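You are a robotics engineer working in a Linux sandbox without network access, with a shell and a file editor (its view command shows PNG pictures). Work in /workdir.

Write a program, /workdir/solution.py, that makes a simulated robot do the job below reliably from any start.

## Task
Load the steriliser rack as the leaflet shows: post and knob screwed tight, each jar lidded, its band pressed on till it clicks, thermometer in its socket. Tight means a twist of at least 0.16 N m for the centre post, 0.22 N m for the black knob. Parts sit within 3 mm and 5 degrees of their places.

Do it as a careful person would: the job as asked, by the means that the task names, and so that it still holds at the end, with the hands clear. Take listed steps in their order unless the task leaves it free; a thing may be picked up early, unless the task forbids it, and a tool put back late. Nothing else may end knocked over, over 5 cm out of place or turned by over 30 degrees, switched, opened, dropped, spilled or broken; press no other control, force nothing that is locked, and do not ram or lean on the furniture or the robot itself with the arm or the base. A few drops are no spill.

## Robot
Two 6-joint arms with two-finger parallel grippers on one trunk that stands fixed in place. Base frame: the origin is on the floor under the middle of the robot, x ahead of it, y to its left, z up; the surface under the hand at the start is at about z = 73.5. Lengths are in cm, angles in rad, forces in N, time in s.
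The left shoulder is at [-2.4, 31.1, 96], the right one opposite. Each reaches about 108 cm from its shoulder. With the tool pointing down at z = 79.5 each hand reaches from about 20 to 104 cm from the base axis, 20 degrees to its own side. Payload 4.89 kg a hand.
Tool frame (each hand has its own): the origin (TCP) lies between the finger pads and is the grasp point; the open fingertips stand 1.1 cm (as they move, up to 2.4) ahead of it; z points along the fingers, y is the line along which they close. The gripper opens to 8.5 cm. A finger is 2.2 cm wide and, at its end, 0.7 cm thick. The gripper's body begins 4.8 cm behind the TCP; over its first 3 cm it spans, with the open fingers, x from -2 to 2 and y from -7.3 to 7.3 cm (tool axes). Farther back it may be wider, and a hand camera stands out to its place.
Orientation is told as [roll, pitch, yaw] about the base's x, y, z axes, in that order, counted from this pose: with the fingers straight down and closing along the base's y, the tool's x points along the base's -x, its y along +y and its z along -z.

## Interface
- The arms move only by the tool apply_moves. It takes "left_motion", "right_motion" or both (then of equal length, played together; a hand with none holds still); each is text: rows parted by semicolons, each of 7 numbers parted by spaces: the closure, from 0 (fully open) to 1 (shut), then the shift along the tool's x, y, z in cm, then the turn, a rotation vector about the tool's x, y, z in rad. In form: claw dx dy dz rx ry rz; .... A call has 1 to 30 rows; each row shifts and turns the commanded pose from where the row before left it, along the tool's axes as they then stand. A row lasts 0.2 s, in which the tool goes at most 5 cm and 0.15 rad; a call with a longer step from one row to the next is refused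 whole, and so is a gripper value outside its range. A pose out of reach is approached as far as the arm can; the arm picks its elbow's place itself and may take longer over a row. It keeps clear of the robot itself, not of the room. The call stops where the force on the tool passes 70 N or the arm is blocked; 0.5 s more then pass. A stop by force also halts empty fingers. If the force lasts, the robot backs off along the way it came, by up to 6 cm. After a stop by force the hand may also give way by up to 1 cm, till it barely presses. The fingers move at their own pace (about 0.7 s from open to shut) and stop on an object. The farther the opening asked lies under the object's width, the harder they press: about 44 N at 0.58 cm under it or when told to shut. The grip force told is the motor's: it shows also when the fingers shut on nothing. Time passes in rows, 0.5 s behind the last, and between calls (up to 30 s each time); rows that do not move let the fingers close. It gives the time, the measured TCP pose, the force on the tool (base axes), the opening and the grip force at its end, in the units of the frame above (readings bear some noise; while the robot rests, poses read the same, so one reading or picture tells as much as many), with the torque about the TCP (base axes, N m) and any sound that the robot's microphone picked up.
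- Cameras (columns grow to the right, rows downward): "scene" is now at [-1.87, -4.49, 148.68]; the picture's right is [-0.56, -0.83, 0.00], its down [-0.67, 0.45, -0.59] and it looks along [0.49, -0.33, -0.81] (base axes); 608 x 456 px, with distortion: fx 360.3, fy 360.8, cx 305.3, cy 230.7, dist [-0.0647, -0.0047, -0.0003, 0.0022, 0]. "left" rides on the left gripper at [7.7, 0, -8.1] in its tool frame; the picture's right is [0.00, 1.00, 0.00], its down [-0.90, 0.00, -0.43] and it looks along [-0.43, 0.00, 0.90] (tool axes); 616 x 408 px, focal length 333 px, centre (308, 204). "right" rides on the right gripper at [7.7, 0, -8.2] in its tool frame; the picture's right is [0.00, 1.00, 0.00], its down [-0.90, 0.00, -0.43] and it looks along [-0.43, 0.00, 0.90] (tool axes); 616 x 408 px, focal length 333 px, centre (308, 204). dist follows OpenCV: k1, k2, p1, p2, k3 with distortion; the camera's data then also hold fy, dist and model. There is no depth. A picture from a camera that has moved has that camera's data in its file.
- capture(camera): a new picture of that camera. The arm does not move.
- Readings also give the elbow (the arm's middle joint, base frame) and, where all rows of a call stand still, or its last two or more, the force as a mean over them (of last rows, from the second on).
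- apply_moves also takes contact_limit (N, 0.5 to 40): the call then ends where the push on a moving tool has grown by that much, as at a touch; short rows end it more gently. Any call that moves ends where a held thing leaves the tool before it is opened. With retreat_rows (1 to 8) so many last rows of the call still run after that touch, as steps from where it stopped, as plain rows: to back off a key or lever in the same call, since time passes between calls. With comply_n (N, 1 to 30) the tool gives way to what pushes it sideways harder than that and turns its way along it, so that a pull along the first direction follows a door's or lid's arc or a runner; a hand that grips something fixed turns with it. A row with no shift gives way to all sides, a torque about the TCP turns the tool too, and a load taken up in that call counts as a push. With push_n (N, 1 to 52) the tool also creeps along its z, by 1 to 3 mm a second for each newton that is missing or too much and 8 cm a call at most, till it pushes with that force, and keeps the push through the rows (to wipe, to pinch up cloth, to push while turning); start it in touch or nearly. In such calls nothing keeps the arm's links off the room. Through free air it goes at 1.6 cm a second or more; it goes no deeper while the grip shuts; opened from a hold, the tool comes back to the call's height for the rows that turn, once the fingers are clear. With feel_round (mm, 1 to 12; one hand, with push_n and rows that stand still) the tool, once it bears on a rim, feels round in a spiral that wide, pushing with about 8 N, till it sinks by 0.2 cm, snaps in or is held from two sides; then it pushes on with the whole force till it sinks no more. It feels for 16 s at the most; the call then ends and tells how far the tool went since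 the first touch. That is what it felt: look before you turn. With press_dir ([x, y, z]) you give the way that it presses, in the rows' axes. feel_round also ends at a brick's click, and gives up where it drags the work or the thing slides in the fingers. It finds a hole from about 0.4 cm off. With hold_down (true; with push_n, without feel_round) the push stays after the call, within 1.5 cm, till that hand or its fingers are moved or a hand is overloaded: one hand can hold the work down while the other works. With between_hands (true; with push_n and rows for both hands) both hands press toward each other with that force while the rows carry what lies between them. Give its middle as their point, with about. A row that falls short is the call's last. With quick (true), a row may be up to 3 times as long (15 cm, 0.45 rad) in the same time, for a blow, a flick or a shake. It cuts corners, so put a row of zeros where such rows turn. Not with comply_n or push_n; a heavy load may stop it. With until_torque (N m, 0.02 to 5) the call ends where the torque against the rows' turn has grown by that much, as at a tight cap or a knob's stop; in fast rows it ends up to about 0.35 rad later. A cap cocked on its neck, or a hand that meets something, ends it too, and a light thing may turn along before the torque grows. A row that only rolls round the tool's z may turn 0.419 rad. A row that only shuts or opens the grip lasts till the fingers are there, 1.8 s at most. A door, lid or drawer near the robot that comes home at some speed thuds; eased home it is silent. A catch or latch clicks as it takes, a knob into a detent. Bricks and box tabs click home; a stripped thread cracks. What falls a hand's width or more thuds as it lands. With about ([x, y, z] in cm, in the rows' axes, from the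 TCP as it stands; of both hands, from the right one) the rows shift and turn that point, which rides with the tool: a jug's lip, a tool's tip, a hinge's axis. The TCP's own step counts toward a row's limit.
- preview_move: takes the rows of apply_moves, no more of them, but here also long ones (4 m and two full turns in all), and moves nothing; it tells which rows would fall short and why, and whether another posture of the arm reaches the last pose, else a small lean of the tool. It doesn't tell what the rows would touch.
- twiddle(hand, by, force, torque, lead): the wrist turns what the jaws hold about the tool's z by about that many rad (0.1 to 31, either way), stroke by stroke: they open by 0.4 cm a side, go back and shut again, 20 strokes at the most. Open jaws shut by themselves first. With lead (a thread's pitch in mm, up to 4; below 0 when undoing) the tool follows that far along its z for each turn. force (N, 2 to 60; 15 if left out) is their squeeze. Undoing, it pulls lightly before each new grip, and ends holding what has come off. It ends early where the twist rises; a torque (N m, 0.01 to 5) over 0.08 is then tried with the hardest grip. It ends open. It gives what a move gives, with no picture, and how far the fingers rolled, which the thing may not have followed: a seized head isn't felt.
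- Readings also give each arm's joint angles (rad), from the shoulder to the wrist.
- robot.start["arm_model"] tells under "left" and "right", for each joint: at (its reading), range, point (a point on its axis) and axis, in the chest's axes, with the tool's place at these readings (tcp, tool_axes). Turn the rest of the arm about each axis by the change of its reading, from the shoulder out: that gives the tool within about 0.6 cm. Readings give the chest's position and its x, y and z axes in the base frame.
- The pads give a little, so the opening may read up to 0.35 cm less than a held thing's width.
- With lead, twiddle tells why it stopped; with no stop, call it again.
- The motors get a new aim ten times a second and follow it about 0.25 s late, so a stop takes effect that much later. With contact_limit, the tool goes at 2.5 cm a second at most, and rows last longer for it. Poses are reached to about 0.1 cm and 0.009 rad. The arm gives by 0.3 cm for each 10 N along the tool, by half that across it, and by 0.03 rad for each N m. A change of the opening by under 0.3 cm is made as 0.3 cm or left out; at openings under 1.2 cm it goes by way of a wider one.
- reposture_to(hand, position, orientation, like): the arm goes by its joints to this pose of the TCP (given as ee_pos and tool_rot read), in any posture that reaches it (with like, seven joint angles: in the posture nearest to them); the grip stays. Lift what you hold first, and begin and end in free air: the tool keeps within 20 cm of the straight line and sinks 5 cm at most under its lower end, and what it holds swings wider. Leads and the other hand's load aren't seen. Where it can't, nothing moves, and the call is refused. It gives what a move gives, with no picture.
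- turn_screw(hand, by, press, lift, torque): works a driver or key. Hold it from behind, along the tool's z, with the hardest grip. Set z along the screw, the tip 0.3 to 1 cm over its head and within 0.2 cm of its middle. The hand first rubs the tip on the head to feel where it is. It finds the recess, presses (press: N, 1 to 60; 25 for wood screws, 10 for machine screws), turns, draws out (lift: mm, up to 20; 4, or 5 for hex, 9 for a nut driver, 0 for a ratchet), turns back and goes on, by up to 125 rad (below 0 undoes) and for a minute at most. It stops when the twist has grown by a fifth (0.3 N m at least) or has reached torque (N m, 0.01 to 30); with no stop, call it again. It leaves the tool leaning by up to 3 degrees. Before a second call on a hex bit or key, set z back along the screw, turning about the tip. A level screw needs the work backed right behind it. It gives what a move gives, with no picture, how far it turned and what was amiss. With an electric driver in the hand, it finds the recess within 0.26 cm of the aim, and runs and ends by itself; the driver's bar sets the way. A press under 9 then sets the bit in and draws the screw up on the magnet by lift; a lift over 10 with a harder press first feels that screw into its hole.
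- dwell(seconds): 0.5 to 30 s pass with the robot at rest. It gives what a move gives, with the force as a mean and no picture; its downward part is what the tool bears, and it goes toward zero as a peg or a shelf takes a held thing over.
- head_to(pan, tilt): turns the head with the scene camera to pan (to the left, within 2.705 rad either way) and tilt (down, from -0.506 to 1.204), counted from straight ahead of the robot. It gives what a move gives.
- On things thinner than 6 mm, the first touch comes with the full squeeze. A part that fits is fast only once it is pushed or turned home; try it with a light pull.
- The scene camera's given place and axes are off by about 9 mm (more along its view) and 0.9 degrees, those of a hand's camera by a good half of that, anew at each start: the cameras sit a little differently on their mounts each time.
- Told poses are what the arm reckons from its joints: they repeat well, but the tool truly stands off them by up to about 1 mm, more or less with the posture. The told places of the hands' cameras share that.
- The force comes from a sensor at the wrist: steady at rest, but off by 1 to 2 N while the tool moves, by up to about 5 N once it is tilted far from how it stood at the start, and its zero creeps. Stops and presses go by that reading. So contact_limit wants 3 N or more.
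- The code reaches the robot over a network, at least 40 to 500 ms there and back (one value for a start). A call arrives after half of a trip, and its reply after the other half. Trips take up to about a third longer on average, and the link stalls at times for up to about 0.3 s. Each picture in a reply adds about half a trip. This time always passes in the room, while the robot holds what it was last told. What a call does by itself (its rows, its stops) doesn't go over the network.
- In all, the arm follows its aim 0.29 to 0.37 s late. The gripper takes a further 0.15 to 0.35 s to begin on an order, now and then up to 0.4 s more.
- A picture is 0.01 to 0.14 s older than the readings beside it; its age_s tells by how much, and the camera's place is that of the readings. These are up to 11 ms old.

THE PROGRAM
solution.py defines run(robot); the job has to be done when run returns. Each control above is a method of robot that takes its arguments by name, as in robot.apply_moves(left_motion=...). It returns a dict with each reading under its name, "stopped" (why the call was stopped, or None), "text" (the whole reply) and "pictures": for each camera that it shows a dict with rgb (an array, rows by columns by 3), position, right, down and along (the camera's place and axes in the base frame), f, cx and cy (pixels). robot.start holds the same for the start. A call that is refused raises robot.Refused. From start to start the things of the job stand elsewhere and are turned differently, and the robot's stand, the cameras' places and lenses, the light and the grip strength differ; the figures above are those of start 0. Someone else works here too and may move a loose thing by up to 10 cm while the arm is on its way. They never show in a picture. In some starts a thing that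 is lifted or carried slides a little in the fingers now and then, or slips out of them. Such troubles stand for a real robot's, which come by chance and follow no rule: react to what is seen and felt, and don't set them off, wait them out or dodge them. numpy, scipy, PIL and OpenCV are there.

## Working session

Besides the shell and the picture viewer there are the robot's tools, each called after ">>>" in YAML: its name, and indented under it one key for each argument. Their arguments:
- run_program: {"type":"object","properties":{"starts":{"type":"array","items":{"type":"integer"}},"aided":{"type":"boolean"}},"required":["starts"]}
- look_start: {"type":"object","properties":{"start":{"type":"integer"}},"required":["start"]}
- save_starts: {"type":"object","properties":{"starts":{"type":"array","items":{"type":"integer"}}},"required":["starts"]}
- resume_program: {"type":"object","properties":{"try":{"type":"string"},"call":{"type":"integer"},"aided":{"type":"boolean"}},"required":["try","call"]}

Start 0 reads:
clock: 0.0
left_ee_pos: [47.01, -6.36, 112.82]
left_tool_rot: [0.0, 0.0, 0.0]
left_ft_force: [0.0, 0.0, 0.0]
left_torque: [0.0, 0.0, 0.0]
left_width: 8.53
left_grasp_force: 0.1
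left_joint angles: [0.654, 0.305, 0.0, 1.253, 1.559, 1.571, 0.654]
left_elbow: [15.69, 33.69, 136.49]
right_ee_pos: [35.08, -89.01, 107.4]
right_tool_rot: [0.004, -0.002, 0.0]
right_ft_force: [0.0, 0.0, 0.0]
right_torque: [0.0, 0.0, 0.0]
right_width: 8.53
right_grasp_force: 0.0
right_joint angles: [-1.264, 0.119, 0.0, 1.62, 1.737, 1.569, -1.264]
right_elbow: [8.19, -46.6, 138.21]
chest position: [-0.01, 0.0, 96.02]
chest axes: [[1.0, 0.0, 0.0], [0.0, 1.0, 0.0], [0.0, 0.0, 1.0]]
head pan, tilt: [-0.59, 0.939]
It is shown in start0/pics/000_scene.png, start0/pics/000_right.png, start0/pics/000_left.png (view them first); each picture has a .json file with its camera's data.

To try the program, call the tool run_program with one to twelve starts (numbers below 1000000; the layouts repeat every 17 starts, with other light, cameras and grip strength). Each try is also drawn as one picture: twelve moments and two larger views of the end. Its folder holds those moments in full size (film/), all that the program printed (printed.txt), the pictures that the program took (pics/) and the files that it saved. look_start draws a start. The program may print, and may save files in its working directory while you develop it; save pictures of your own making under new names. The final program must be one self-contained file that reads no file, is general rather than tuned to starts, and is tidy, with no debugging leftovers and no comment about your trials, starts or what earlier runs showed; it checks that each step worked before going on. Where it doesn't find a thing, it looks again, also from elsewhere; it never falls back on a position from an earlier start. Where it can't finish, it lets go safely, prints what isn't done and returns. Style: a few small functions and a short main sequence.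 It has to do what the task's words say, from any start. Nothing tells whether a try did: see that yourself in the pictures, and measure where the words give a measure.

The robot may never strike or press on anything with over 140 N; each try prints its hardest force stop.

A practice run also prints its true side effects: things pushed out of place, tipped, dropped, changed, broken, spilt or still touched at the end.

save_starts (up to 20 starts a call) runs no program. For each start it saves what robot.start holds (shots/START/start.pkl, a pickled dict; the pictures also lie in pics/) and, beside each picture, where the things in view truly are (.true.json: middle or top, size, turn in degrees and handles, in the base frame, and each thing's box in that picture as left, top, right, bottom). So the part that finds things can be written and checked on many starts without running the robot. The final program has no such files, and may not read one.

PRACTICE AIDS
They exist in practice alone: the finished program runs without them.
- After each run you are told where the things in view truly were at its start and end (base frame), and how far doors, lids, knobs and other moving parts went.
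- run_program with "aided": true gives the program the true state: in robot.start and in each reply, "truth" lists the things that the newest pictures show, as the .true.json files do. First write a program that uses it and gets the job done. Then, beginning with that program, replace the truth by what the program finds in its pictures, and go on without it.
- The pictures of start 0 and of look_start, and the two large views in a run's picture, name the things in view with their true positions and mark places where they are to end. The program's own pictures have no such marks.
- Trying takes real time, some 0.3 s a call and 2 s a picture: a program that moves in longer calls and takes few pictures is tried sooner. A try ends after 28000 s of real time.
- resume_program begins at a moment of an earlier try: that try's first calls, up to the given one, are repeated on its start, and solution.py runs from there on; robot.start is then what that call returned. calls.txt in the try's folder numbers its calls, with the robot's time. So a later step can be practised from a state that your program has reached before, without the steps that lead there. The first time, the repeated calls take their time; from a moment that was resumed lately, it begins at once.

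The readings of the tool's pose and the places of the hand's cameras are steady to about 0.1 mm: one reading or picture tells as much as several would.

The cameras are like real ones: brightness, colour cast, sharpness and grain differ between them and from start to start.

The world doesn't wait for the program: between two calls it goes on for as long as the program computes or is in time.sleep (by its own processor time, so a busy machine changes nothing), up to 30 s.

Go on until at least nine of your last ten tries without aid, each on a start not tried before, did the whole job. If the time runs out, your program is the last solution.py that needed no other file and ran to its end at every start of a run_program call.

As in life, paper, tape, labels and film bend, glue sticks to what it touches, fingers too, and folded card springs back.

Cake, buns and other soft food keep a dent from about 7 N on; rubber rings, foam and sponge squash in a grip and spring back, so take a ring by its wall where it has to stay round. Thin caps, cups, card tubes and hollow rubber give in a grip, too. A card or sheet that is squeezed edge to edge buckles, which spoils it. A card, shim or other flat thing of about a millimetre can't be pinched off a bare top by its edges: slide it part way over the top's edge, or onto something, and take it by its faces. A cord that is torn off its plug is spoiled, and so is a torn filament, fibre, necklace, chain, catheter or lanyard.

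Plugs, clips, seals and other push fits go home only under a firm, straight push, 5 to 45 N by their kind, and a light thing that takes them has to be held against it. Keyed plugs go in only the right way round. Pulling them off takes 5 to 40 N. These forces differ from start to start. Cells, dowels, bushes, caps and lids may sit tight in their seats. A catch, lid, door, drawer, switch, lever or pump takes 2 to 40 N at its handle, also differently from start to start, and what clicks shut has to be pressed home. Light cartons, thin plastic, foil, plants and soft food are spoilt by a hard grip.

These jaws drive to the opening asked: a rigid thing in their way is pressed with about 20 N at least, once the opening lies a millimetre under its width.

```bash
cd /workdir && ls -laR . | head -50 && cat start0/pics/*.json; nproc; free -g; python3 -c "import cv2, scipy, numpy; print(cv2.__version__, scipy.__version__, numpy.__version__)"
```

```text
.:
total 16
drwxr-xr-x  4 agent agent 4096 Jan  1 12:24 .
drwxr-xr-x 22 root  root  4096 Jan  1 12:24 ..
drwxr-xr-x  2 agent agent 4096 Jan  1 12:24 pics
drwxr-xr-x  3 agent agent 4096 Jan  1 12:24 start0

./pics:
total 8
drwxr-xr-x 2 agent agent 4096 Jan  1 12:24 .
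drwxr-xr-x 4 agent agent 4096 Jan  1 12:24 ..

./start0:
total 12
drwxr-xr-x 3 agent agent 4096 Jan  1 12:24 .
drwxr-xr-x 4 agent agent 4096 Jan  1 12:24 ..
drwxr-xr-x 2 agent agent 4096 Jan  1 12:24 pics

./start0/pics:
total 1280
drwxr-xr-x 2 agent agent   4096 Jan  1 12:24 .
drwxr-xr-x 3 agent agent   4096 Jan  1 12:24 ..
-rw-r--r-- 1 agent agent    190 Jan  1  1970 000_left.json
-rw-r--r-- 1 agent agent 428713 Jan  1  1970 000_left.png
-rw-r--r-- 1 agent agent    195 Jan  1  1970 000_right.json
-rw-r--r-- 1 agent agent 392978 Jan  1  1970 000_right.png
-rw-r--r-- 1 agent agent    276 Jan  1  1970 000_scene.json
-rw-r--r-- 1 agent agent 463107 Jan  1  1970 000_scene.png
{"position": [39.3, -6.42, 121.01], "right": [0.0001, 1.0, 0.0001], "down": [0.9028, -0.0001, 0.4301], "along": [0.4301, -0.0, -0.9028], "f": 333.1, "cx": 308.0, "cy": 204.0, "age_s": 0.048}{"position": [27.24, -88.94, 115.62], "right": [-0.0004, 1.0, 0.0036], "down": [0.9025, -0.0011, 0.4306], "along": [0.4306, 0.0034, -0.9025], "f": 333.1, "cx": 308.0, "cy": 204.0, "age_s": 0.024}{"position": [-1.87, -4.49, 148.68], "right": [-0.556, -0.8312, 0.0], "down": [-0.6707, 0.4486, -0.5906], "along": [0.4909, -0.3284, -0.8069], "f": 360.3, "cx": 305.3, "cy": 230.7, "fy": 360.8, "dist": [-0.0647, -0.0047, -0.0003, 0.0022, 0], "model": "radial", "age_s": 0.028}2
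               total        used        free      shared  buff/cache   available
Mem:               3           0           3           0           0           3
Swap:              0           0           0
4.12.0 1.16.1 2.3.5
```

View /workdir/start0/pics/000_scene.png

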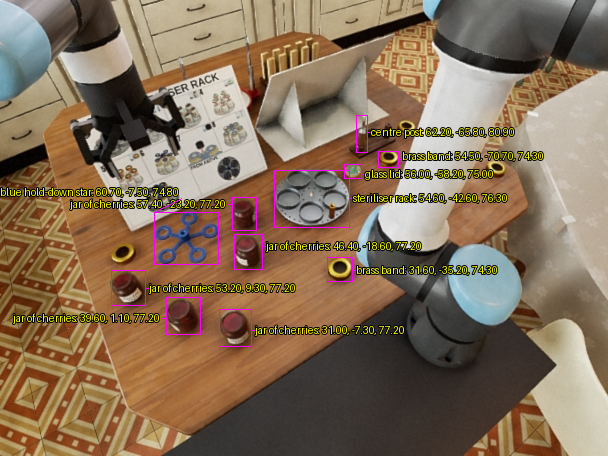

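View /workdir/start0/pics/000_right.png

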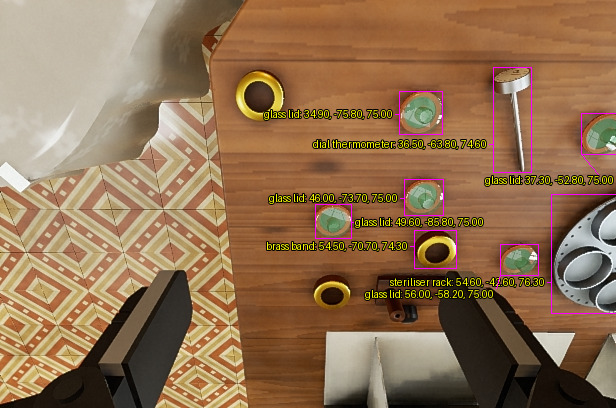

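View /workdir/start0/pics/000_left.png

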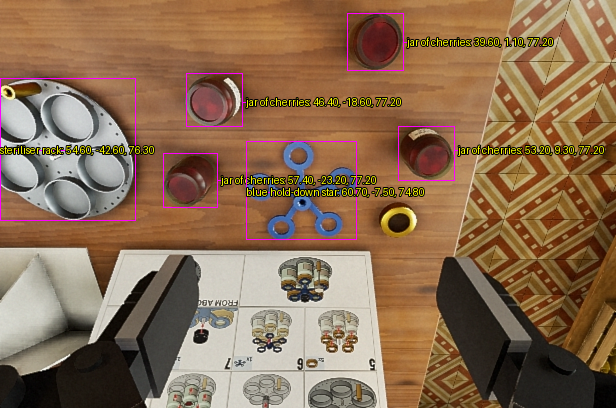

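>>> save_starts:
  starts: [0,1,2,3,4,5,6,7,8,9,10,11,12,13,14,15,16]

```text
shots/0: start.pkl, pics/000_scene.true.json, pics/000_right.true.json, pics/000_left.true.json
shots/1: start.pkl, pics/000_scene.true.json, pics/000_right.true.json, pics/000_left.true.json
shots/2: start.pkl, pics/000_scene.true.json, pics/000_right.true.json, pics/000_left.true.json
shots/3: start.pkl, pics/000_scene.true.json, pics/000_right.true.json, pics/000_left.true.json
shots/4: start.pkl, pics/000_scene.true.json, pics/000_right.true.json, pics/000_left.true.json
shots/5: start.pkl, pics/000_scene.true.json, pics/000_right.true.json, pics/000_left.true.json
shots/6: start.pkl, pics/000_scene.true.json, pics/000_right.true.json, pics/000_left.true.json
shots/7: start.pkl, pics/000_scene.true.json, pics/000_right.true.json, pics/000_left.true.json
shots/8: start.pkl, pics/000_scene.true.json, pics/000_right.true.json, pics/000_left.true.json
shots/9: start.pkl, pics/000_scene.true.json, pics/000_right.true.json, pics/000_left.true.json
shots/10: start.pkl, pics/000_scene.true.json, pics/000_right.true.json, pics/000_left.true.json
shots/11: start.pkl, pics/000_scene.true.json, pics/000_right.true.json, pics/000_left.true.json
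shots/12: start.pkl, pics/000_scene.true.json, pics/000_right.true.json, pics/000_left.true.json
shots/13: start.pkl, pics/000_scene.true.json, pics/000_right.true.json, pics/000_left.true.json
shots/14: start.pkl, pics/000_scene.true.json, pics/000_right.true.json, pics/000_left.true.json
shots/15: start.pkl, pics/000_scene.true.json, pics/000_right.true.json, pics/000_left.true.json
shots/16: start.pkl, pics/000_scene.true.json, pics/000_right.true.json, pics/000_left.true.json
```

>>> look_start:
  start: 1

```text
clock: 0.0
left_ee_pos: [38.02, -7.7, 113.23]
left_tool_rot: [0.0, 0.0, 0.0]
left_ft_force: [0.0, 0.0, 0.0]
left_torque: [0.0, 0.0, 0.0]
left_width: 8.51
left_grasp_force: 0.0
left_joint angles: [0.77, 0.199, 0.0, 1.377, 1.576, 1.571, 0.77]
left_elbow: [11.49, 35.69, 137.68]
right_ee_pos: [36.21, -42.84, 112.26]
right_tool_rot: [-0.002, -0.002, 0.002]
right_ft_force: [0.0, 0.0, 0.0]
right_torque: [0.0, 0.0, 0.0]
right_width: 8.51
right_grasp_force: 0.2
right_joint angles: [-0.487, -0.543, 0.0, 2.011, 1.47, 1.573, -0.489]
right_elbow: [-13.09, -31.08, 132.39]
chest position: [0.01, -0.0, 96.0]
chest axes: [[1.0, 0.0004, 0.0], [-0.0004, 1.0, 0.0], [0.0, 0.0, 1.0]]
head pan, tilt: [-0.518, 0.878]
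pictures: runs/002_start1/pics/000_scene.png, runs/002_start1/pics/000_right.png, runs/002_start1/pics/000_left.png
```

```bash
cd /workdir && ls -R shots/0 && cat shots/0/pics/000_scene.true.json; echo; cat shots/0/pics/000_right.true.json; echo; python3 -c "
import pickle
d=pickle.load(open('shots/0/start.pkl','rb'))
for k,v in d.items():
    if k!='pictures': print(k, ':', v)
for k,v in d['pictures'].items(): print(k, {a:b for a,b in v.items() if a!='rgb'})
"
```

```text
shots/0:
pics
start.pkl

shots/0/pics:
000_left.json
000_left.png
000_left.true.json
000_right.json
000_right.png
000_right.true.json
000_scene.json
000_scene.png
000_scene.true.json
{"time_s": 0.0, "things": [{"name": "steriliser rack", "centre": [54.6, -42.6, 76.3], "size": [20.8, 20.8, 5.7], "yaw": -89.0, "tilt": 0, "foot_top_z": [73.5, 79.2], "box": [274, 170, 349, 227]}, {"name": "jar of cherries", "centre": [46.4, -18.6, 77.2], "size": [5.8, 5.8, 7.4], "yaw": -171.0, "tilt": 0, "foot_top_z": [73.5, 80.9], "box": [234, 234, 262, 269]}, {"name": "jar of cherries", "centre": [53.2, 9.3, 77.2], "size": [5.8, 5.8, 7.4], "yaw": -92.0, "tilt": 0, "foot_top_z": [73.5, 80.9], "box": [111, 270, 145, 305]}, {"name": "jar of cherries", "centre": [39.6, 1.1, 77.2], "size": [5.8, 5.8, 7.4], "yaw": 177.0, "tilt": 0, "foot_top_z": [73.5, 80.9], "box": [166, 297, 200, 334]}, {"name": "jar of cherries", "centre": [31.0, -7.3, 77.2], "size": [5.8, 5.8, 7.4], "yaw": -101.0, "tilt": 0, "foot_top_z": [73.5, 80.9], "box": [219, 309, 251, 346]}, {"name": "jar of cherries", "centre": [57.4, -23.2, 77.2], "size": [5.8, 5.8, 7.4], "yaw": -19.0, "tilt": 0, "foot_top_z": [73.5, 80.9], "box": [232, 197, 256, 230]}, {"name": "glass lid", "centre": [46.0, -73.7, 75.0], "size": [4.9, 4.8, 3.1], "yaw": 56.0, "tilt": 0, "foot_top_z":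 [73.5, 76.6]}, {"name": "glass lid", "centre": [37.3, -52.8, 75.0], "size": [4.9, 4.8, 3.1], "yaw": 122.0, "tilt": 0, "foot_top_z": [73.5, 76.6]}, {"name": "glass lid", "centre": [56.0, -58.2, 75.0], "size": [4.9, 4.8, 3.1], "yaw": 55.0, "tilt": 0, "foot_top_z": [73.5, 76.6], "box": [344, 164, 361, 178]}, {"name": "glass lid", "centre": [34.9, -75.8, 75.0], "size": [4.9, 4.8, 3.1], "yaw": 149.0, "tilt": 0, "foot_top_z": [73.5, 76.6]}, {"name": "glass lid", "centre": [49.6, -85.8, 75.0], "size": [4.9, 4.8, 3.1], "yaw": 4.0, "tilt": 0, "foot_top_z": [73.5, 76.6]}, {"name": "blue hold-down star", "centre": [60.7, -7.5, 74.8], "size": [16.7, 16.3, 2.6], "yaw": 95.0, "tilt": 0, "foot_top_z": [73.5, 76.1], "box": [154, 212, 218, 264]}, {"name": "dial thermometer", "centre": [36.5, -63.8, 74.6], "size": [3.6, 3.5, 13.4], "yaw": -97.0, "tilt": 83, "foot_top_z": [71.6, 77.6]}, {"name": "centre post", "centre": [62.2, -65.8, 80.9], "size": [2.6, 2.6, 12.4], "yaw": -90.0, "tilt": 0, "foot_top_z": [74.7, 87.1], "box": [356, 115, 367, 152]}, {"name": "brass band", "centre": [31.6, -35.2, 74.3], "size": [5.8, 5.8, 1.6], "yaw": -106.0, "tilt": 0, "foot_top_z": [73.5, 75.1], "box": [327, 257, 352, 281]}, {"name": "brass band", "centre": [54.5, -70.7, 74.3], "size": [5.8, 5.8, 1.6], "yaw": -101.0, "tilt": 0, "foot_top_z": [73.5, 75.1], "box": [378, 151, 398, 167]}]}
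{"time_s": 0.0, "things": [{"name": "steriliser rack", "centre": [54.6, -42.6, 76.3], "size": [20.8, 20.8, 5.7], "yaw": -89.0, "tilt": 0, "foot_top_z": [73.5, 79.2], "box": [551, 194, 616, 313]}, {"name": "jar of cherries", "centre": [46.4, -18.6, 77.2], "size": [5.8, 5.8, 7.4], "yaw": -171.0, "tilt": 0, "foot_top_z": [73.5, 80.9]}, {"name": "jar of cherries", "centre": [53.2, 9.3, 77.2], "size": [5.8, 5.8, 7.4], "yaw": -92.0, "tilt": 0, "foot_top_z": [73.5, 80.9]}, {"name": "jar of cherries", "centre": [39.6, 1.1, 77.2], "size": [5.8, 5.8, 7.4], "yaw": 177.0, "tilt": 0, "foot_top_z": [73.5, 80.9]}, {"name": "jar of cherries", "centre": [31.0, -7.3, 77.2], "size": [5.8, 5.8, 7.4], "yaw": -101.0, "tilt": 0, "foot_top_z": [73.5, 80.9]}, {"name": "jar of cherries", "centre": [57.4, -23.2, 77.2], "size": [5.8, 5.8, 7.4], "yaw": -19.0, "tilt": 0, "foot_top_z": [73.5, 80.9]}, {"name": "glass lid", "centre": [46.0, -73.7, 75.0], "size": [4.9, 4.8, 3.1], "yaw": 56.0, "tilt": 0, "foot_top_z": [73.5, 76.6], "box": [404, 179, 443, 215]}, {"name": "glass lid", "centre": [37.3, -52.8, 75.0], "size": [4.9, 4.8, 3.1], "yaw": 122.0, "tilt": 0, "foot_top_z": [73.5, 76.6], "box": [581, 113, 616, 154]}, {"name": "glass lid", "centre": [56.0, -58.2, 75.0], "size": [4.9, 4.8, 3.1], "yaw": 55.0, "tilt": 0, "foot_top_z": [73.5, 76.6], "box": [500, 244, 538, 275]}, {"name": "glass lid", "centre": [34.9, -75.8, 75.0], "size": [4.9, 4.8, 3.1], "yaw": 149.0, "tilt": 0, "foot_top_z": [73.5, 76.6], "box": [399, 91, 442, 134]}, {"name": "glass lid", "centre": [49.6, -85.8, 75.0], "size": [4.9, 4.8, 3.1], "yaw": 4.0, "tilt": 0, "foot_top_z": [73.5, 76.6], "box": [315, 204, 351, 238]}, {"name": "blue hold-down star", "centre": [60.7, -7.5, 74.8], "size": [16.7, 16.3, 2.6], "yaw": 95.0, "tilt": 0, "foot_top_z":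 [73.5, 76.1]}, {"name": "dial thermometer", "centre": [36.5, -63.8, 74.6], "size": [3.6, 3.5, 13.4], "yaw": -97.0, "tilt": 83, "foot_top_z": [71.6, 77.6], "box": [493, 67, 531, 172]}, {"name": "centre post", "centre": [62.2, -65.8, 80.9], "size": [2.6, 2.6, 12.4], "yaw": -90.0, "tilt": 0, "foot_top_z": [74.7, 87.1]}, {"name": "brass band", "centre": [31.6, -35.2, 74.3], "size": [5.8, 5.8, 1.6], "yaw": -106.0, "tilt": 0, "foot_top_z": [73.5, 75.1]}, {"name": "brass band", "centre": [54.5, -70.7, 74.3], "size": [5.8, 5.8, 1.6], "yaw": -101.0, "tilt": 0, "foot_top_z": [73.5, 75.1], "box": [414, 230, 456, 268]}]}
stopped : None
text : clock: 0.0
left_ee_pos: [47.01, -6.36, 112.82]
left_tool_rot: [0.0, 0.0, 0.0]
left_ft_force: [0.0, 0.0, 0.0]
left_torque: [0.0, 0.0, 0.0]
left_width: 8.53
left_grasp_force: 0.1
left_joint angles: [0.654, 0.305, 0.0, 1.253, 1.559, 1.571, 0.654]
left_elbow: [15.69, 33.69, 136.49]
right_ee_pos: [35.08, -89.01, 107.4]
right_tool_rot: [0.004, -0.002, 0.0]
right_ft_force: [0.0, 0.0, 0.0]
right_torque: [0.0, 0.0, 0.0]
right_width: 8.53
right_grasp_force: 0.0
right_joint angles: [-1.264, 0.119, 0.0, 1.62, 1.737, 1.569, -1.264]
right_elbow: [8.19, -46.6, 138.21]
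chest position: [-0.01, 0.0, 96.02]
chest axes: [[1.0, 0.0, 0.0], [0.0, 1.0, 0.0], [0.0, 0.0, 1.0]]
head pan, tilt: [-0.59, 0.939]
clock : 0.0
left_ee_pos : [47.01, -6.36, 112.82]
left_tool_rot : [0.0, 0.0, 0.0]
left_ft_force : [0.0, 0.0, 0.0]
left_torque : [0.0, 0.0, 0.0]
left_width : 8.53
left_grasp_force : 0.1
left_joint angles : [0.654, 0.305, 0.0, 1.253, 1.559, 1.571, 0.654]
left_elbow : [15.69, 33.69, 136.49]
right_ee_pos : [35.08, -89.01, 107.4]
right_tool_rot : [0.004, -0.002, 0.0]
right_ft_force : [0.0, 0.0, 0.0]
right_torque : [0.0, 0.0, 0.0]
right_width : 8.53
right_grasp_force : 0.0
right_joint angles : [-1.264, 0.119, 0.0, 1.62, 1.737, 1.569, -1.264]
right_elbow : [8.19, -46.6, 138.21]
chest position : [-0.01, 0.0, 96.02]
chest axes : [[1.0, 0.0, 0.0], [0.0, 1.0, 0.0], [0.0, 0.0, 1.0]]
head pan, tilt : [-0.59, 0.939]
arm_model : {'left': {'at': [0.6545, 0.30491, 0.0, 1.25402, 1.55893, 1.57115, 0.65432], 'range': [[-2.96706, 2.96706], [-1.65806, 1.95477], [0.0, 0.0], [0.03491, 2.86234], [-1.15192, 4.76475], [-2.96706, 2.96706], [-3.05433, 3.05433]], 'point': [[6.0, 42.0, 0.0], [-2.4, 31.05, 0.0], [-2.4, 31.05, 0.0], [15.69, 33.68, 40.54], [46.79, 9.82, 41.01], [39.06, -0.26, 41.01], [47.0, -6.35, 31.01]], 'axis': [[0.0, 0.0, -1.0], [0.6088, 0.7933, 0.0], [0.0, 0.0, 0.0], [0.6088, 0.7933, 0.0], [-0.6088, -0.7933, 0.0], [0.7933, -0.6088, 0.0002], [-0.0004, -0.0002, 1.0]], 'slides': [False, False, False, False, False, False, False], 'tcp': [47.0, -6.34, 16.81], 'tool_axes': [[-1.0, 0.0001, -0.0004], [0.0001, 1.0, 0.0002], [0.0004, 0.0002, -1.0]]}, 'right': {'at': [-1.26292, 0.11903, 0.0, 1.62001, 1.73608, 1.56853, -1.26362], 'range': [[-2.96706, 2.96706], [-1.65806, 1.95477], [0.0, 0.0], [0.03491, 2.86234], [-1.15192, 4.76475], [-2.96706, 2.96706], [-3.05433, 3.05433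]], 'point': [[6.0, -42.0, 0.0], [19.15, -37.82, 0.0], [19.15, -37.82, 0.0], [8.2, -46.6, 42.2], [19.91, -83.43, 35.64], [32.01, -79.58, 35.64], [35.05, -89.07, 25.61]], 'axis': [[0.0, 0.0, 1.0], [0.953, 0.303, 0.0], [0.0, 0.0, 0.0], [0.953, 0.303, 0.0], [-0.953, -0.303, 0.0], [-0.303, 0.953, 0.0029], [0.0013, 0.0035, -1.0]], 'slides': [False, False, False, False, False, False, False], 'tcp': [35.07, -89.02, 11.4], 'tool_axes': [[-1.0, -0.0006, -0.0013], [-0.0006, 1.0, 0.0035], [0.0013, 0.0035, -1.0]]}}
scene {'position': array([ -1.87,  -4.49, 148.68]), 'right': array([-0.556 , -0.8312,  0.    ]), 'down': array([-0.6707,  0.4486, -0.5906]), 'along': array([ 0.4909, -0.3284, -0.8069]), 'f': 360.3, 'cx': 305.3, 'cy': 230.7, 'fy': 360.8, 'dist': array([-0.0647, -0.0047, -0.0003,  0.0022,  0.    ]), 'model': 'radial', 'age_s': 0.028}
right {'position': array([ 27.24, -88.94, 115.62]), 'right': array([-4.0e-04,  1.0e+00,  3.6e-03]), 'down': array([ 0.9025, -0.0011,  0.4306]), 'along': array([ 0.4306,  0.0034, -0.9025]), 'f': 333.1, 'cx': 308.0, 'cy': 204.0, 'age_s': 0.024}
left {'position': array([ 39.3 ,  -6.42, 121.01]), 'right': array([1.e-04, 1.e+00, 1.e-04]), 'down': array([ 9.028e-01, -1.000e-04,  4.301e-01]), 'along': array([ 0.4301, -0.    , -0.9028]), 'f': 333.1, 'cx': 308.0, 'cy': 204.0, 'age_s': 0.048}
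```

View /workdir/runs/002_start1/pics/000_scene.png

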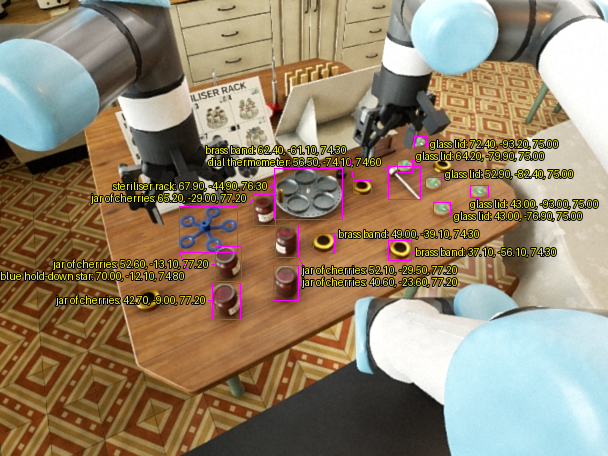

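```bash
cd /workdir && mkdir -p tmp && cat > tmp/all.py <<'E'
import json,pickle,numpy as np,cv2
ims=[]
for s in range(17):
    d=pickle.load(open(f'shots/{s}/start.pkl','rb'))
    th={}
    for c in ['scene','left','right']:
        for t in json.load(open(f'shots/{s}/pics/000_{c}.true.json'))['things']:
            th[(t['name'],tuple(t['centre']))]=t
    print('==',s,d['left_ee_pos'],d['right_ee_pos'],d['left_tool_rot'],d['right_tool_rot'],d['head pan, tilt'],d['chest position'])
    names=sorted(set(k[0] for k in th))
    for n in names:
        print('  ',n,[ (t['centre'],t['yaw'],t['tilt']) if n not in('glass lid','brass band','jar of cherries') else t['centre'][:2] for k,t in th.items() if k[0]==n],[t['size'] for k,t in th.items() if k[0]==n][0])
    ims.append(d['pictures']['scene']['rgb'][:,:,::-1])
ims.append(ims[0]*0)
for k in range(3):
    m=np.vstack([np.hstack(ims[k*6+i*3:k*6+i*3+3]) for i in range(2)])
    cv2.imwrite(f'tmp/m{k}.png',m)
E
python3 tmp/all.py
```

```text
== 0 [47.01, -6.36, 112.82] [35.08, -89.01, 107.4] [0.0, 0.0, 0.0] [0.004, -0.002, 0.0] [-0.59, 0.939] [-0.01, 0.0, 96.02]
   blue hold-down star [([60.7, -7.5, 74.8], 95.0, 0)] [16.7, 16.3, 2.6]
   brass band [[31.6, -35.2], [54.5, -70.7]] [5.8, 5.8, 1.6]
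   centre post [([62.2, -65.8, 80.9], -90.0, 0)] [2.6, 2.6, 12.4]
   dial thermometer [([36.5, -63.8, 74.6], -97.0, 83)] [3.6, 3.5, 13.4]
   glass lid [[46.0, -73.7], [37.3, -52.8], [56.0, -58.2], [34.9, -75.8], [49.6, -85.8]] [4.9, 4.8, 3.1]
   jar of cherries [[46.4, -18.6], [53.2, 9.3], [39.6, 1.1], [31.0, -7.3], [57.4, -23.2]] [5.8, 5.8, 7.4]
   steriliser rack [([54.6, -42.6, 76.3], -89.0, 0)] [20.8, 20.8, 5.7]
== 1 [38.02, -7.7, 113.23] [36.21, -42.84, 112.26] [0.0, 0.0, 0.0] [-0.002, -0.002, 0.002] [-0.518, 0.878] [0.01, -0.0, 96.0]
   blue hold-down star [([70.0, -12.1, 74.8], -54.0, 0)] [16.7, 16.3, 2.6]
   brass band [[37.1, -56.1], [62.4, -61.1], [49.0, -39.1]] [5.8, 5.8, 1.6]
   dial thermometer [([56.5, -74.1, 74.6], 57.0, 83)] [3.6, 3.5, 13.4]
   glass lid [[72.4, -93.2], [64.2, -79.9], [43.0, -93.0], [43.0, -76.9], [52.9, -82.4]] [4.9, 4.8, 3.1]
   jar of cherries [[52.1, -29.5], [40.6, -23.6], [52.6, -13.1], [42.7, -9.0], [65.2, -29.0]] [5.8, 5.8, 7.4]
   steriliser rack [([67.9, -44.9, 76.3], 178.0, 0)] [20.8, 20.8, 5.7]
== 2 [55.9, -3.86, 103.59] [35.08, -89.68, 112.07] [0.0, 0.0, 0.0] [-0.002, -0.002, 0.0] [-0.602, 0.976] [-0.03, 0.02, 95.99]
   blue hold-down star [([61.4, -16.9, 74.8], -46.0, 0)] [16.7, 16.3, 2.6]
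   brass band [[67.0, -67.6], [55.0, -80.0]] [5.8, 5.8, 1.6]
   centre post [([67.2, -75.8, 80.9], -90.0, 0)] [2.6, 2.6, 12.4]
   dial thermometer [([45.1, -71.5, 74.6], -32.0, 83)] [3.6, 3.5, 13.4]
   glass lid [[41.8, -57.1], [70.2, -93.7], [40.7, -66.2], [38.9, -78.5], [47.7, -103.9]] [4.9, 4.8, 3.1]
   jar of cherries [[42.5, -42.0], [39.7, -32.3], [43.7, -22.4], [37.5, -11.5], [71.5, -34.1]] [5.8, 5.8, 7.4]
   steriliser rack [([58.6, -51.0, 76.3], -90.0, 0)] [20.8, 20.8, 5.7]
== 3 [38.36, -5.84, 112.25] [40.12, -53.56, 107.63] [0.0, 0.0, 0.0] [-0.002, 0.0, 0.002] [-0.621, 0.908] [0.01, -0.0, 96.0]
   blue hold-down star [([60.0, -7.1, 74.8], -54.0, 0)] [16.7, 16.3, 2.6]
   brass band [[56.6, -56.3], [65.6, -88.8], [47.1, -73.9]] [5.8, 5.8, 1.6]
   centre post [([62.7, -65.6, 80.9], -88.0, 0)] [2.6, 2.6, 12.4]
   dial thermometer [([46.9, -81.2, 74.6], -131.0, 83)] [3.6, 3.5, 13.4]
   glass lid [[36.7, -71.5], [55.7, -90.0], [64.5, -56.6], [39.0, -57.6]] [4.9, 4.8, 3.1]
   jar of cherries [[35.8, -46.3], [45.9, -13.1], [38.5, -28.2], [32.5, -19.5], [56.5, -23.5]] [5.8, 5.8, 7.4]
   steriliser rack [([55.2, -39.5, 76.3], -90.0, 0)] [20.8, 20.8, 5.7]
== 4 [55.73, -6.01, 102.54] [34.96, -90.2, 108.82] [0.0, 0.0, 0.0] [0.0, 0.0, 0.0] [-0.709, 1.07] [-0.02, -0.01, 96.01]
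   blue hold-down star [([60.0, -7.1, 74.8], -54.0, 0)] [16.7, 16.3, 2.6]
   brass band [[37.3, -45.4], [31.4, -75.8]] [5.8, 5.8, 1.6]
   centre post [([62.4, -68.3, 80.9], -83.0, 0)] [2.6, 2.6, 12.4]
   dial thermometer [([52.2, -65.3, 74.6], -167.0, 83)] [3.6, 3.5, 13.4]
   glass lid [[34.7, -65.7], [63.9, -60.5], [25.5, -88.6], [45.6, -69.9], [39.0, -90.9]] [4.9, 4.8, 3.1]
   jar of cherries [[31.3, -25.4], [46.1, -15.1], [25.8, -3.4], [39.0, 7.4], [49.8, -23.9]] [5.8, 5.8, 7.4]
   steriliser rack [([53.6, -41.0, 76.3], -90.0, 0)] [20.8, 20.8, 5.7]
== 5 [46.93, -6.5, 98.02] [38.0, -51.86, 106.64] [0.0, 0.0, 0.0] [-0.002, 0.0, 0.002] [-0.62, 0.944] [-0.01, 0.02, 96.0]
   blue hold-down star [([61.0, -10.8, 74.8], -57.0, 0)] [16.7, 16.3, 2.6]
   brass band [[32.2, -69.5], [62.1, -62.5]] [5.8, 5.8, 1.6]
   centre post [([67.2, -70.8, 80.9], -90.0, 0)] [2.6, 2.6, 12.4]
   dial thermometer [([66.4, -79.9, 75.1], 75.0, 88)] [3.6, 3.5, 13.4]
   glass lid [[49.5, -83.2], [59.0, -98.5], [70.0, -93.5], [49.4, -91.1], [29.4, -82.6]] [4.9, 4.8, 3.1]
   jar of cherries [[49.1, -30.6], [39.5, -17.8], [70.0, -32.8], [29.8, -0.8], [59.8, -30.5]] [5.8, 5.8, 7.4]
   steriliser rack [([51.7, -46.8, 76.3], 3.0, 0)] [20.8, 20.8, 5.7]
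== 6 [55.41, -8.08, 104.7] [39.27, -47.92, 109.68] [0.0, 0.0, 0.0] [0.002, 0.0, 0.002] [-0.592, 0.93] [-0.01, 0.0, 95.98]
   blue hold-down star [([64.7, -12.1, 74.8], -52.0, 0)] [16.7, 16.3, 2.6]
   brass band [[46.2, -74.4], [64.1, -62.4], [57.0, -74.1]] [5.8, 5.8, 1.6]
   centre post [([69.3, -72.3, 80.9], -89.0, 0)] [2.6, 2.6, 12.4]
   dial thermometer [([44.6, -58.5, 74.6], -31.0, 83)] [3.6, 3.5, 13.4]
   glass lid [[51.3, -93.5], [50.9, -82.9], [58.7, -85.8], [53.0, -101.1]] [4.9, 4.8, 3.1]
   jar of cherries [[41.9, -33.6], [43.0, -23.7], [47.5, -10.7], [36.8, -2.5], [67.4, -28.8]] [5.8, 5.8, 7.4]
   steriliser rack [([58.6, -46.0, 76.3], -90.0, 0)] [20.8, 20.8, 5.7]
== 7 [55.96, -3.52, 108.78] [20.68, -92.63, 108.69] [0.002, 0.0, 0.0] [0.0, 0.0, 0.0] [-0.501, 1.072] [-0.01, -0.0, 95.98]
   blue hold-down star [([60.0, -7.1, 74.8], -54.0, 0)] [16.7, 16.3, 2.6]
   brass band [[28.7, -77.1], [47.9, -59.5]] [5.8, 5.8, 1.6]
   centre post [([56.9, -68.3, 80.9], -103.0, 0)] [2.6, 2.6, 12.4]
   dial thermometer [([36.0, -59.7, 74.6], -7.0, 83)] [3.6, 3.5, 13.4]
   glass lid [[34.3, -42.6], [28.6, -66.4], [46.2, -82.7], [39.7, -64.6], [47.3, -93.5]] [4.9, 4.8, 3.1]
   jar of cherries [[51.5, -24.5], [34.1, -5.4], [44.4, -3.0], [28.9, 5.4], [36.2, -22.1]] [5.8, 5.8, 7.4]
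   steriliser rack [([53.8, -40.8, 76.3], -89.0, 0)] [20.8, 20.8, 5.7]
== 8 [55.82, -5.03, 103.95] [35.09, -89.18, 108.35] [0.0, 0.002, 0.002] [0.0, 0.0, 0.0] [-0.435, 0.724] [-0.01, 0.0, 96.0]
   blue hold-down star [([60.7, -5.6, 74.8], -93.0, 0)] [16.7, 16.3, 2.6]
   brass band [[48.8, -58.1], [65.2, -94.4]] [5.8, 5.8, 1.6]
   centre post [([65.3, -65.3, 80.9], -118.0, 0)] [2.6, 2.6, 12.4]
   dial thermometer [([63.8, -79.6, 74.6], 1.0, 83)] [3.6, 3.5, 13.4]
   glass lid [[33.9, -36.7], [28.2, -58.5], [42.4, -96.0], [66.2, -56.1], [47.7, -74.1]] [4.9, 4.8, 3.1]
   jar of cherries [[36.6, -21.8], [45.8, -4.0], [51.7, -24.0], [45.9, 6.6], [63.5, -21.9]] [5.8, 5.8, 7.4]
   steriliser rack [([53.6, -41.0, 76.3], -90.0, 0)] [20.8, 20.8, 5.7]
== 9 [55.95, -3.19, 103.93] [36.99, -55.52, 106.31] [0.0, 0.0, 0.0] [-0.001, 0.0, 0.002] [-0.326, 0.866] [-0.0, 0.01, 96.0]
   blue hold-down star [([70.0, -12.1, 74.8], -54.0, 0)] [16.7, 16.3, 2.6]
   brass band [[73.1, -62.6], [56.1, -71.8]] [5.8, 5.8, 1.6]
   centre post [([72.0, -71.4, 80.9], -99.0, 0)] [2.6, 2.6, 12.4]
   dial thermometer [([77.7, -51.7, 74.6], 151.0, 83)] [3.6, 3.5, 13.4]
   glass lid [[44.2, -33.9], [45.6, -43.8], [61.1, -62.8], [47.6, -94.5], [59.1, -94.4]] [4.9, 4.8, 3.1]
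   jar of cherries [[46.9, -12.8], [55.6, -17.8], [61.4, -29.3], [41.1, 6.8], [72.7, -29.9]] [5.8, 5.8, 7.4]
   steriliser rack [([63.6, -46.0, 76.3], -90.0, 0)] [20.8, 20.8, 5.7]
== 10 [46.87, -7.36, 108.8] [45.13, -52.99, 108.95] [0.0, 0.0, 0.002] [0.0, 0.0, 0.0] [-0.497, 0.84] [0.0, -0.02, 96.01]
   blue hold-down star [([66.2, -12.6, 74.8], -45.0, 0)] [16.7, 16.3, 2.6]
   brass band [[72.3, -61.8], [34.8, -79.5], [55.6, -76.1]] [5.8, 5.8, 1.6]
   centre post [([73.1, -69.5, 80.9], -84.0, 0)] [2.6, 2.6, 12.4]
   dial thermometer [([77.1, -69.9, 75.3], -44.0, 87)] [3.6, 3.5, 13.4]
   glass lid [[58.0, -67.4], [43.4, -45.5], [61.8, -86.1], [63.3, -93.5]] [4.9, 4.8, 3.1]
   jar of cherries [[36.7, -30.2], [46.6, -36.9], [46.7, -23.1], [44.2, -7.1], [72.3, -30.0]] [5.8, 5.8, 7.4]
   steriliser rack [([64.8, -46.5, 76.3], -88.0, 0)] [20.8, 20.8, 5.7]
== 11 [47.42, -1.13, 111.43] [20.81, -91.25, 112.22] [0.0, 0.0, 0.0] [0.0, 0.0, 0.0] [-0.492, 1.009] [-0.0, 0.0, 96.0]
   blue hold-down star [([58.7, -3.9, 74.8], -77.0, 0)] [16.7, 16.3, 2.6]
   brass band [[51.0, -62.6], [55.5, -73.2]] [5.8, 5.8, 1.6]
   centre post [([62.2, -65.8, 80.9], -90.0, 0)] [2.6, 2.6, 12.4]
   dial thermometer [([55.8, -81.2, 74.6], -127.0, 83)] [3.6, 3.5, 13.4]
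   glass lid [[31.4, -50.0], [40.0, -54.2], [44.0, -73.2], [45.5, -81.4], [56.5, -93.2]] [4.9, 4.8, 3.1]
   jar of cherries [[33.0, -26.2], [43.2, -8.5], [59.1, -21.0], [27.6, -0.8], [51.4, -28.0]] [5.8, 5.8, 7.4]
   steriliser rack [([56.3, -43.6, 76.3], -87.0, 0)] [20.8, 20.8, 5.7]
== 12 [46.49, -9.3, 103.26] [29.47, -76.87, 97.83] [0.0, 0.0, 0.0] [-0.002, 0.0, 0.0] [-0.489, 0.923] [0.01, 0.02, 96.01]
   blue hold-down star [([58.4, -4.2, 74.8], -62.0, 0)] [16.7, 16.3, 2.6]
   brass band [[42.6, -60.6], [53.5, -57.8]] [5.8, 5.8, 1.6]
   centre post [([61.2, -66.9, 80.9], -75.0, 0)] [2.6, 2.6, 12.4]
   dial thermometer [([65.4, -70.9, 75.3], -91.0, 78)] [3.6, 3.5, 13.4]
   glass lid [[38.1, -29.2], [35.6, -41.9], [48.0, -77.0], [55.6, -85.2], [24.5, -80.0]] [4.9, 4.8, 3.1]
   jar of cherries [[46.1, -24.0], [40.7, -15.0], [40.4, -5.0], [39.4, 8.9], [60.7, -23.9]] [5.8, 5.8, 7.4]
   steriliser rack [([55.7, -40.2, 76.3], -89.0, 0)] [20.8, 20.8, 5.7]
== 13 [55.71, -5.75, 103.97] [38.4, -47.5, 110.31] [0.0, 0.0, 0.0] [0.0, 0.002, 0.002] [-0.586, 0.892] [-0.0, -0.01, 96.0]
   blue hold-down star [([64.9, -11.9, 74.8], -53.0, 0)] [16.7, 16.3, 2.6]
   brass band [[41.7, -39.2], [71.7, -88.9]] [5.8, 5.8, 1.6]
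   centre post [([71.0, -71.1, 80.9], -101.0, 0)] [2.6, 2.6, 12.4]
   dial thermometer [([53.4, -81.5, 74.6], -99.0, 83)] [3.6, 3.5, 13.4]
   glass lid [[43.4, -58.9], [31.2, -80.3], [45.7, -67.6], [34.3, -64.0], [57.1, -69.0]] [4.9, 4.8, 3.1]
   jar of cherries [[47.1, -21.2], [35.7, -19.2], [47.6, -11.6], [39.0, -2.7], [65.1, -30.1]] [5.8, 5.8, 7.4]
   steriliser rack [([59.4, -48.0, 76.3], -92.0, 0)] [20.8, 20.8, 5.7]
== 14 [37.99, -7.69, 107.91] [20.74, -92.14, 106.76] [0.002, 0.0, -0.004] [0.0, 0.0, 0.0] [-0.663, 0.916] [-0.01, -0.01, 96.0]
   blue hold-down star [([55.0, -10.3, 74.8], -176.0, 0)] [16.7, 16.3, 2.6]
   brass band [[49.9, -62.0], [53.7, -71.6]] [5.8, 5.8, 1.6]
   centre post [([63.4, -69.6, 80.9], -87.0, 0)] [2.6, 2.6, 12.4]
   dial thermometer [([58.6, -63.7, 74.6], 168.0, 83)] [3.6, 3.5, 13.4]
   glass lid [[36.3, -62.3], [41.3, -70.4], [44.5, -83.6], [63.7, -91.5], [54.4, -94.5]] [4.9, 4.8, 3.1]
   jar of cherries [[35.3, -51.1], [34.0, -12.1], [34.8, -40.3], [49.0, 6.6], [56.3, -28.5]] [5.8, 5.8, 7.4]
   steriliser rack [([53.6, -46.0, 76.3], -90.0, 0)] [20.8, 20.8, 5.7]
== 15 [55.61, -6.8, 106.22] [20.8, -91.71, 102.37] [0.0, 0.0, 0.002] [0.0, 0.0, 0.0] [-0.545, 0.913] [-0.0, 0.02, 96.01]
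   blue hold-down star [([58.4, -7.5, 74.8], -52.0, 0)] [16.7, 16.3, 2.6]
   brass band [[51.7, -59.1], [50.1, -94.9]] [5.8, 5.8, 1.6]
   centre post [([62.0, -66.8, 80.9], -92.0, 0)] [2.6, 2.6, 12.4]
   dial thermometer [([66.5, -69.1, 75.3], -46.0, 87)] [3.6, 3.5, 13.4]
   glass lid [[61.5, -58.5], [26.5, -56.1], [64.3, -87.2], [46.9, -77.8], [49.2, -85.1]] [4.9, 4.8, 3.1]
   jar of cherries [[36.8, -54.5], [41.1, -22.6], [66.6, 10.6], [57.6, 15.5], [32.2, -3.6]] [5.8, 5.8, 7.4]
   steriliser rack [([57.3, -40.5, 76.3], -82.0, 0)] [20.8, 20.8, 5.7]
== 16 [55.75, -6.12, 107.51] [20.8, -91.93, 106.21] [0.0, 0.0, 0.002] [0.0, 0.0, 0.0] [-0.499, 0.881] [0.02, 0.02, 96.0]
   blue hold-down star [([55.2, -11.5, 74.8], 87.0, 0)] [16.7, 16.3, 2.6]
   brass band [[54.0, -67.3], [53.9, -76.2]] [5.8, 5.8, 1.6]
   centre post [([63.7, -75.7, 80.9], -82.0, 0)] [2.6, 2.6, 12.4]
   dial thermometer [([60.1, -97.0, 75.4], -1.0, 91)] [3.6, 3.5, 13.4]
   glass lid [[36.9, -53.9], [48.7, -96.4], [44.0, -69.6], [61.5, -94.4], [50.5, -105.7]] [4.9, 4.8, 3.1]
   jar of cherries [[45.1, -32.1], [36.1, -28.2], [31.4, -43.0], [41.0, -1.8], [55.2, -28.8]] [5.8, 5.8, 7.4]
   steriliser rack [([53.6, -51.0, 76.3], -90.0, 0)] [20.8, 20.8, 5.7]
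```

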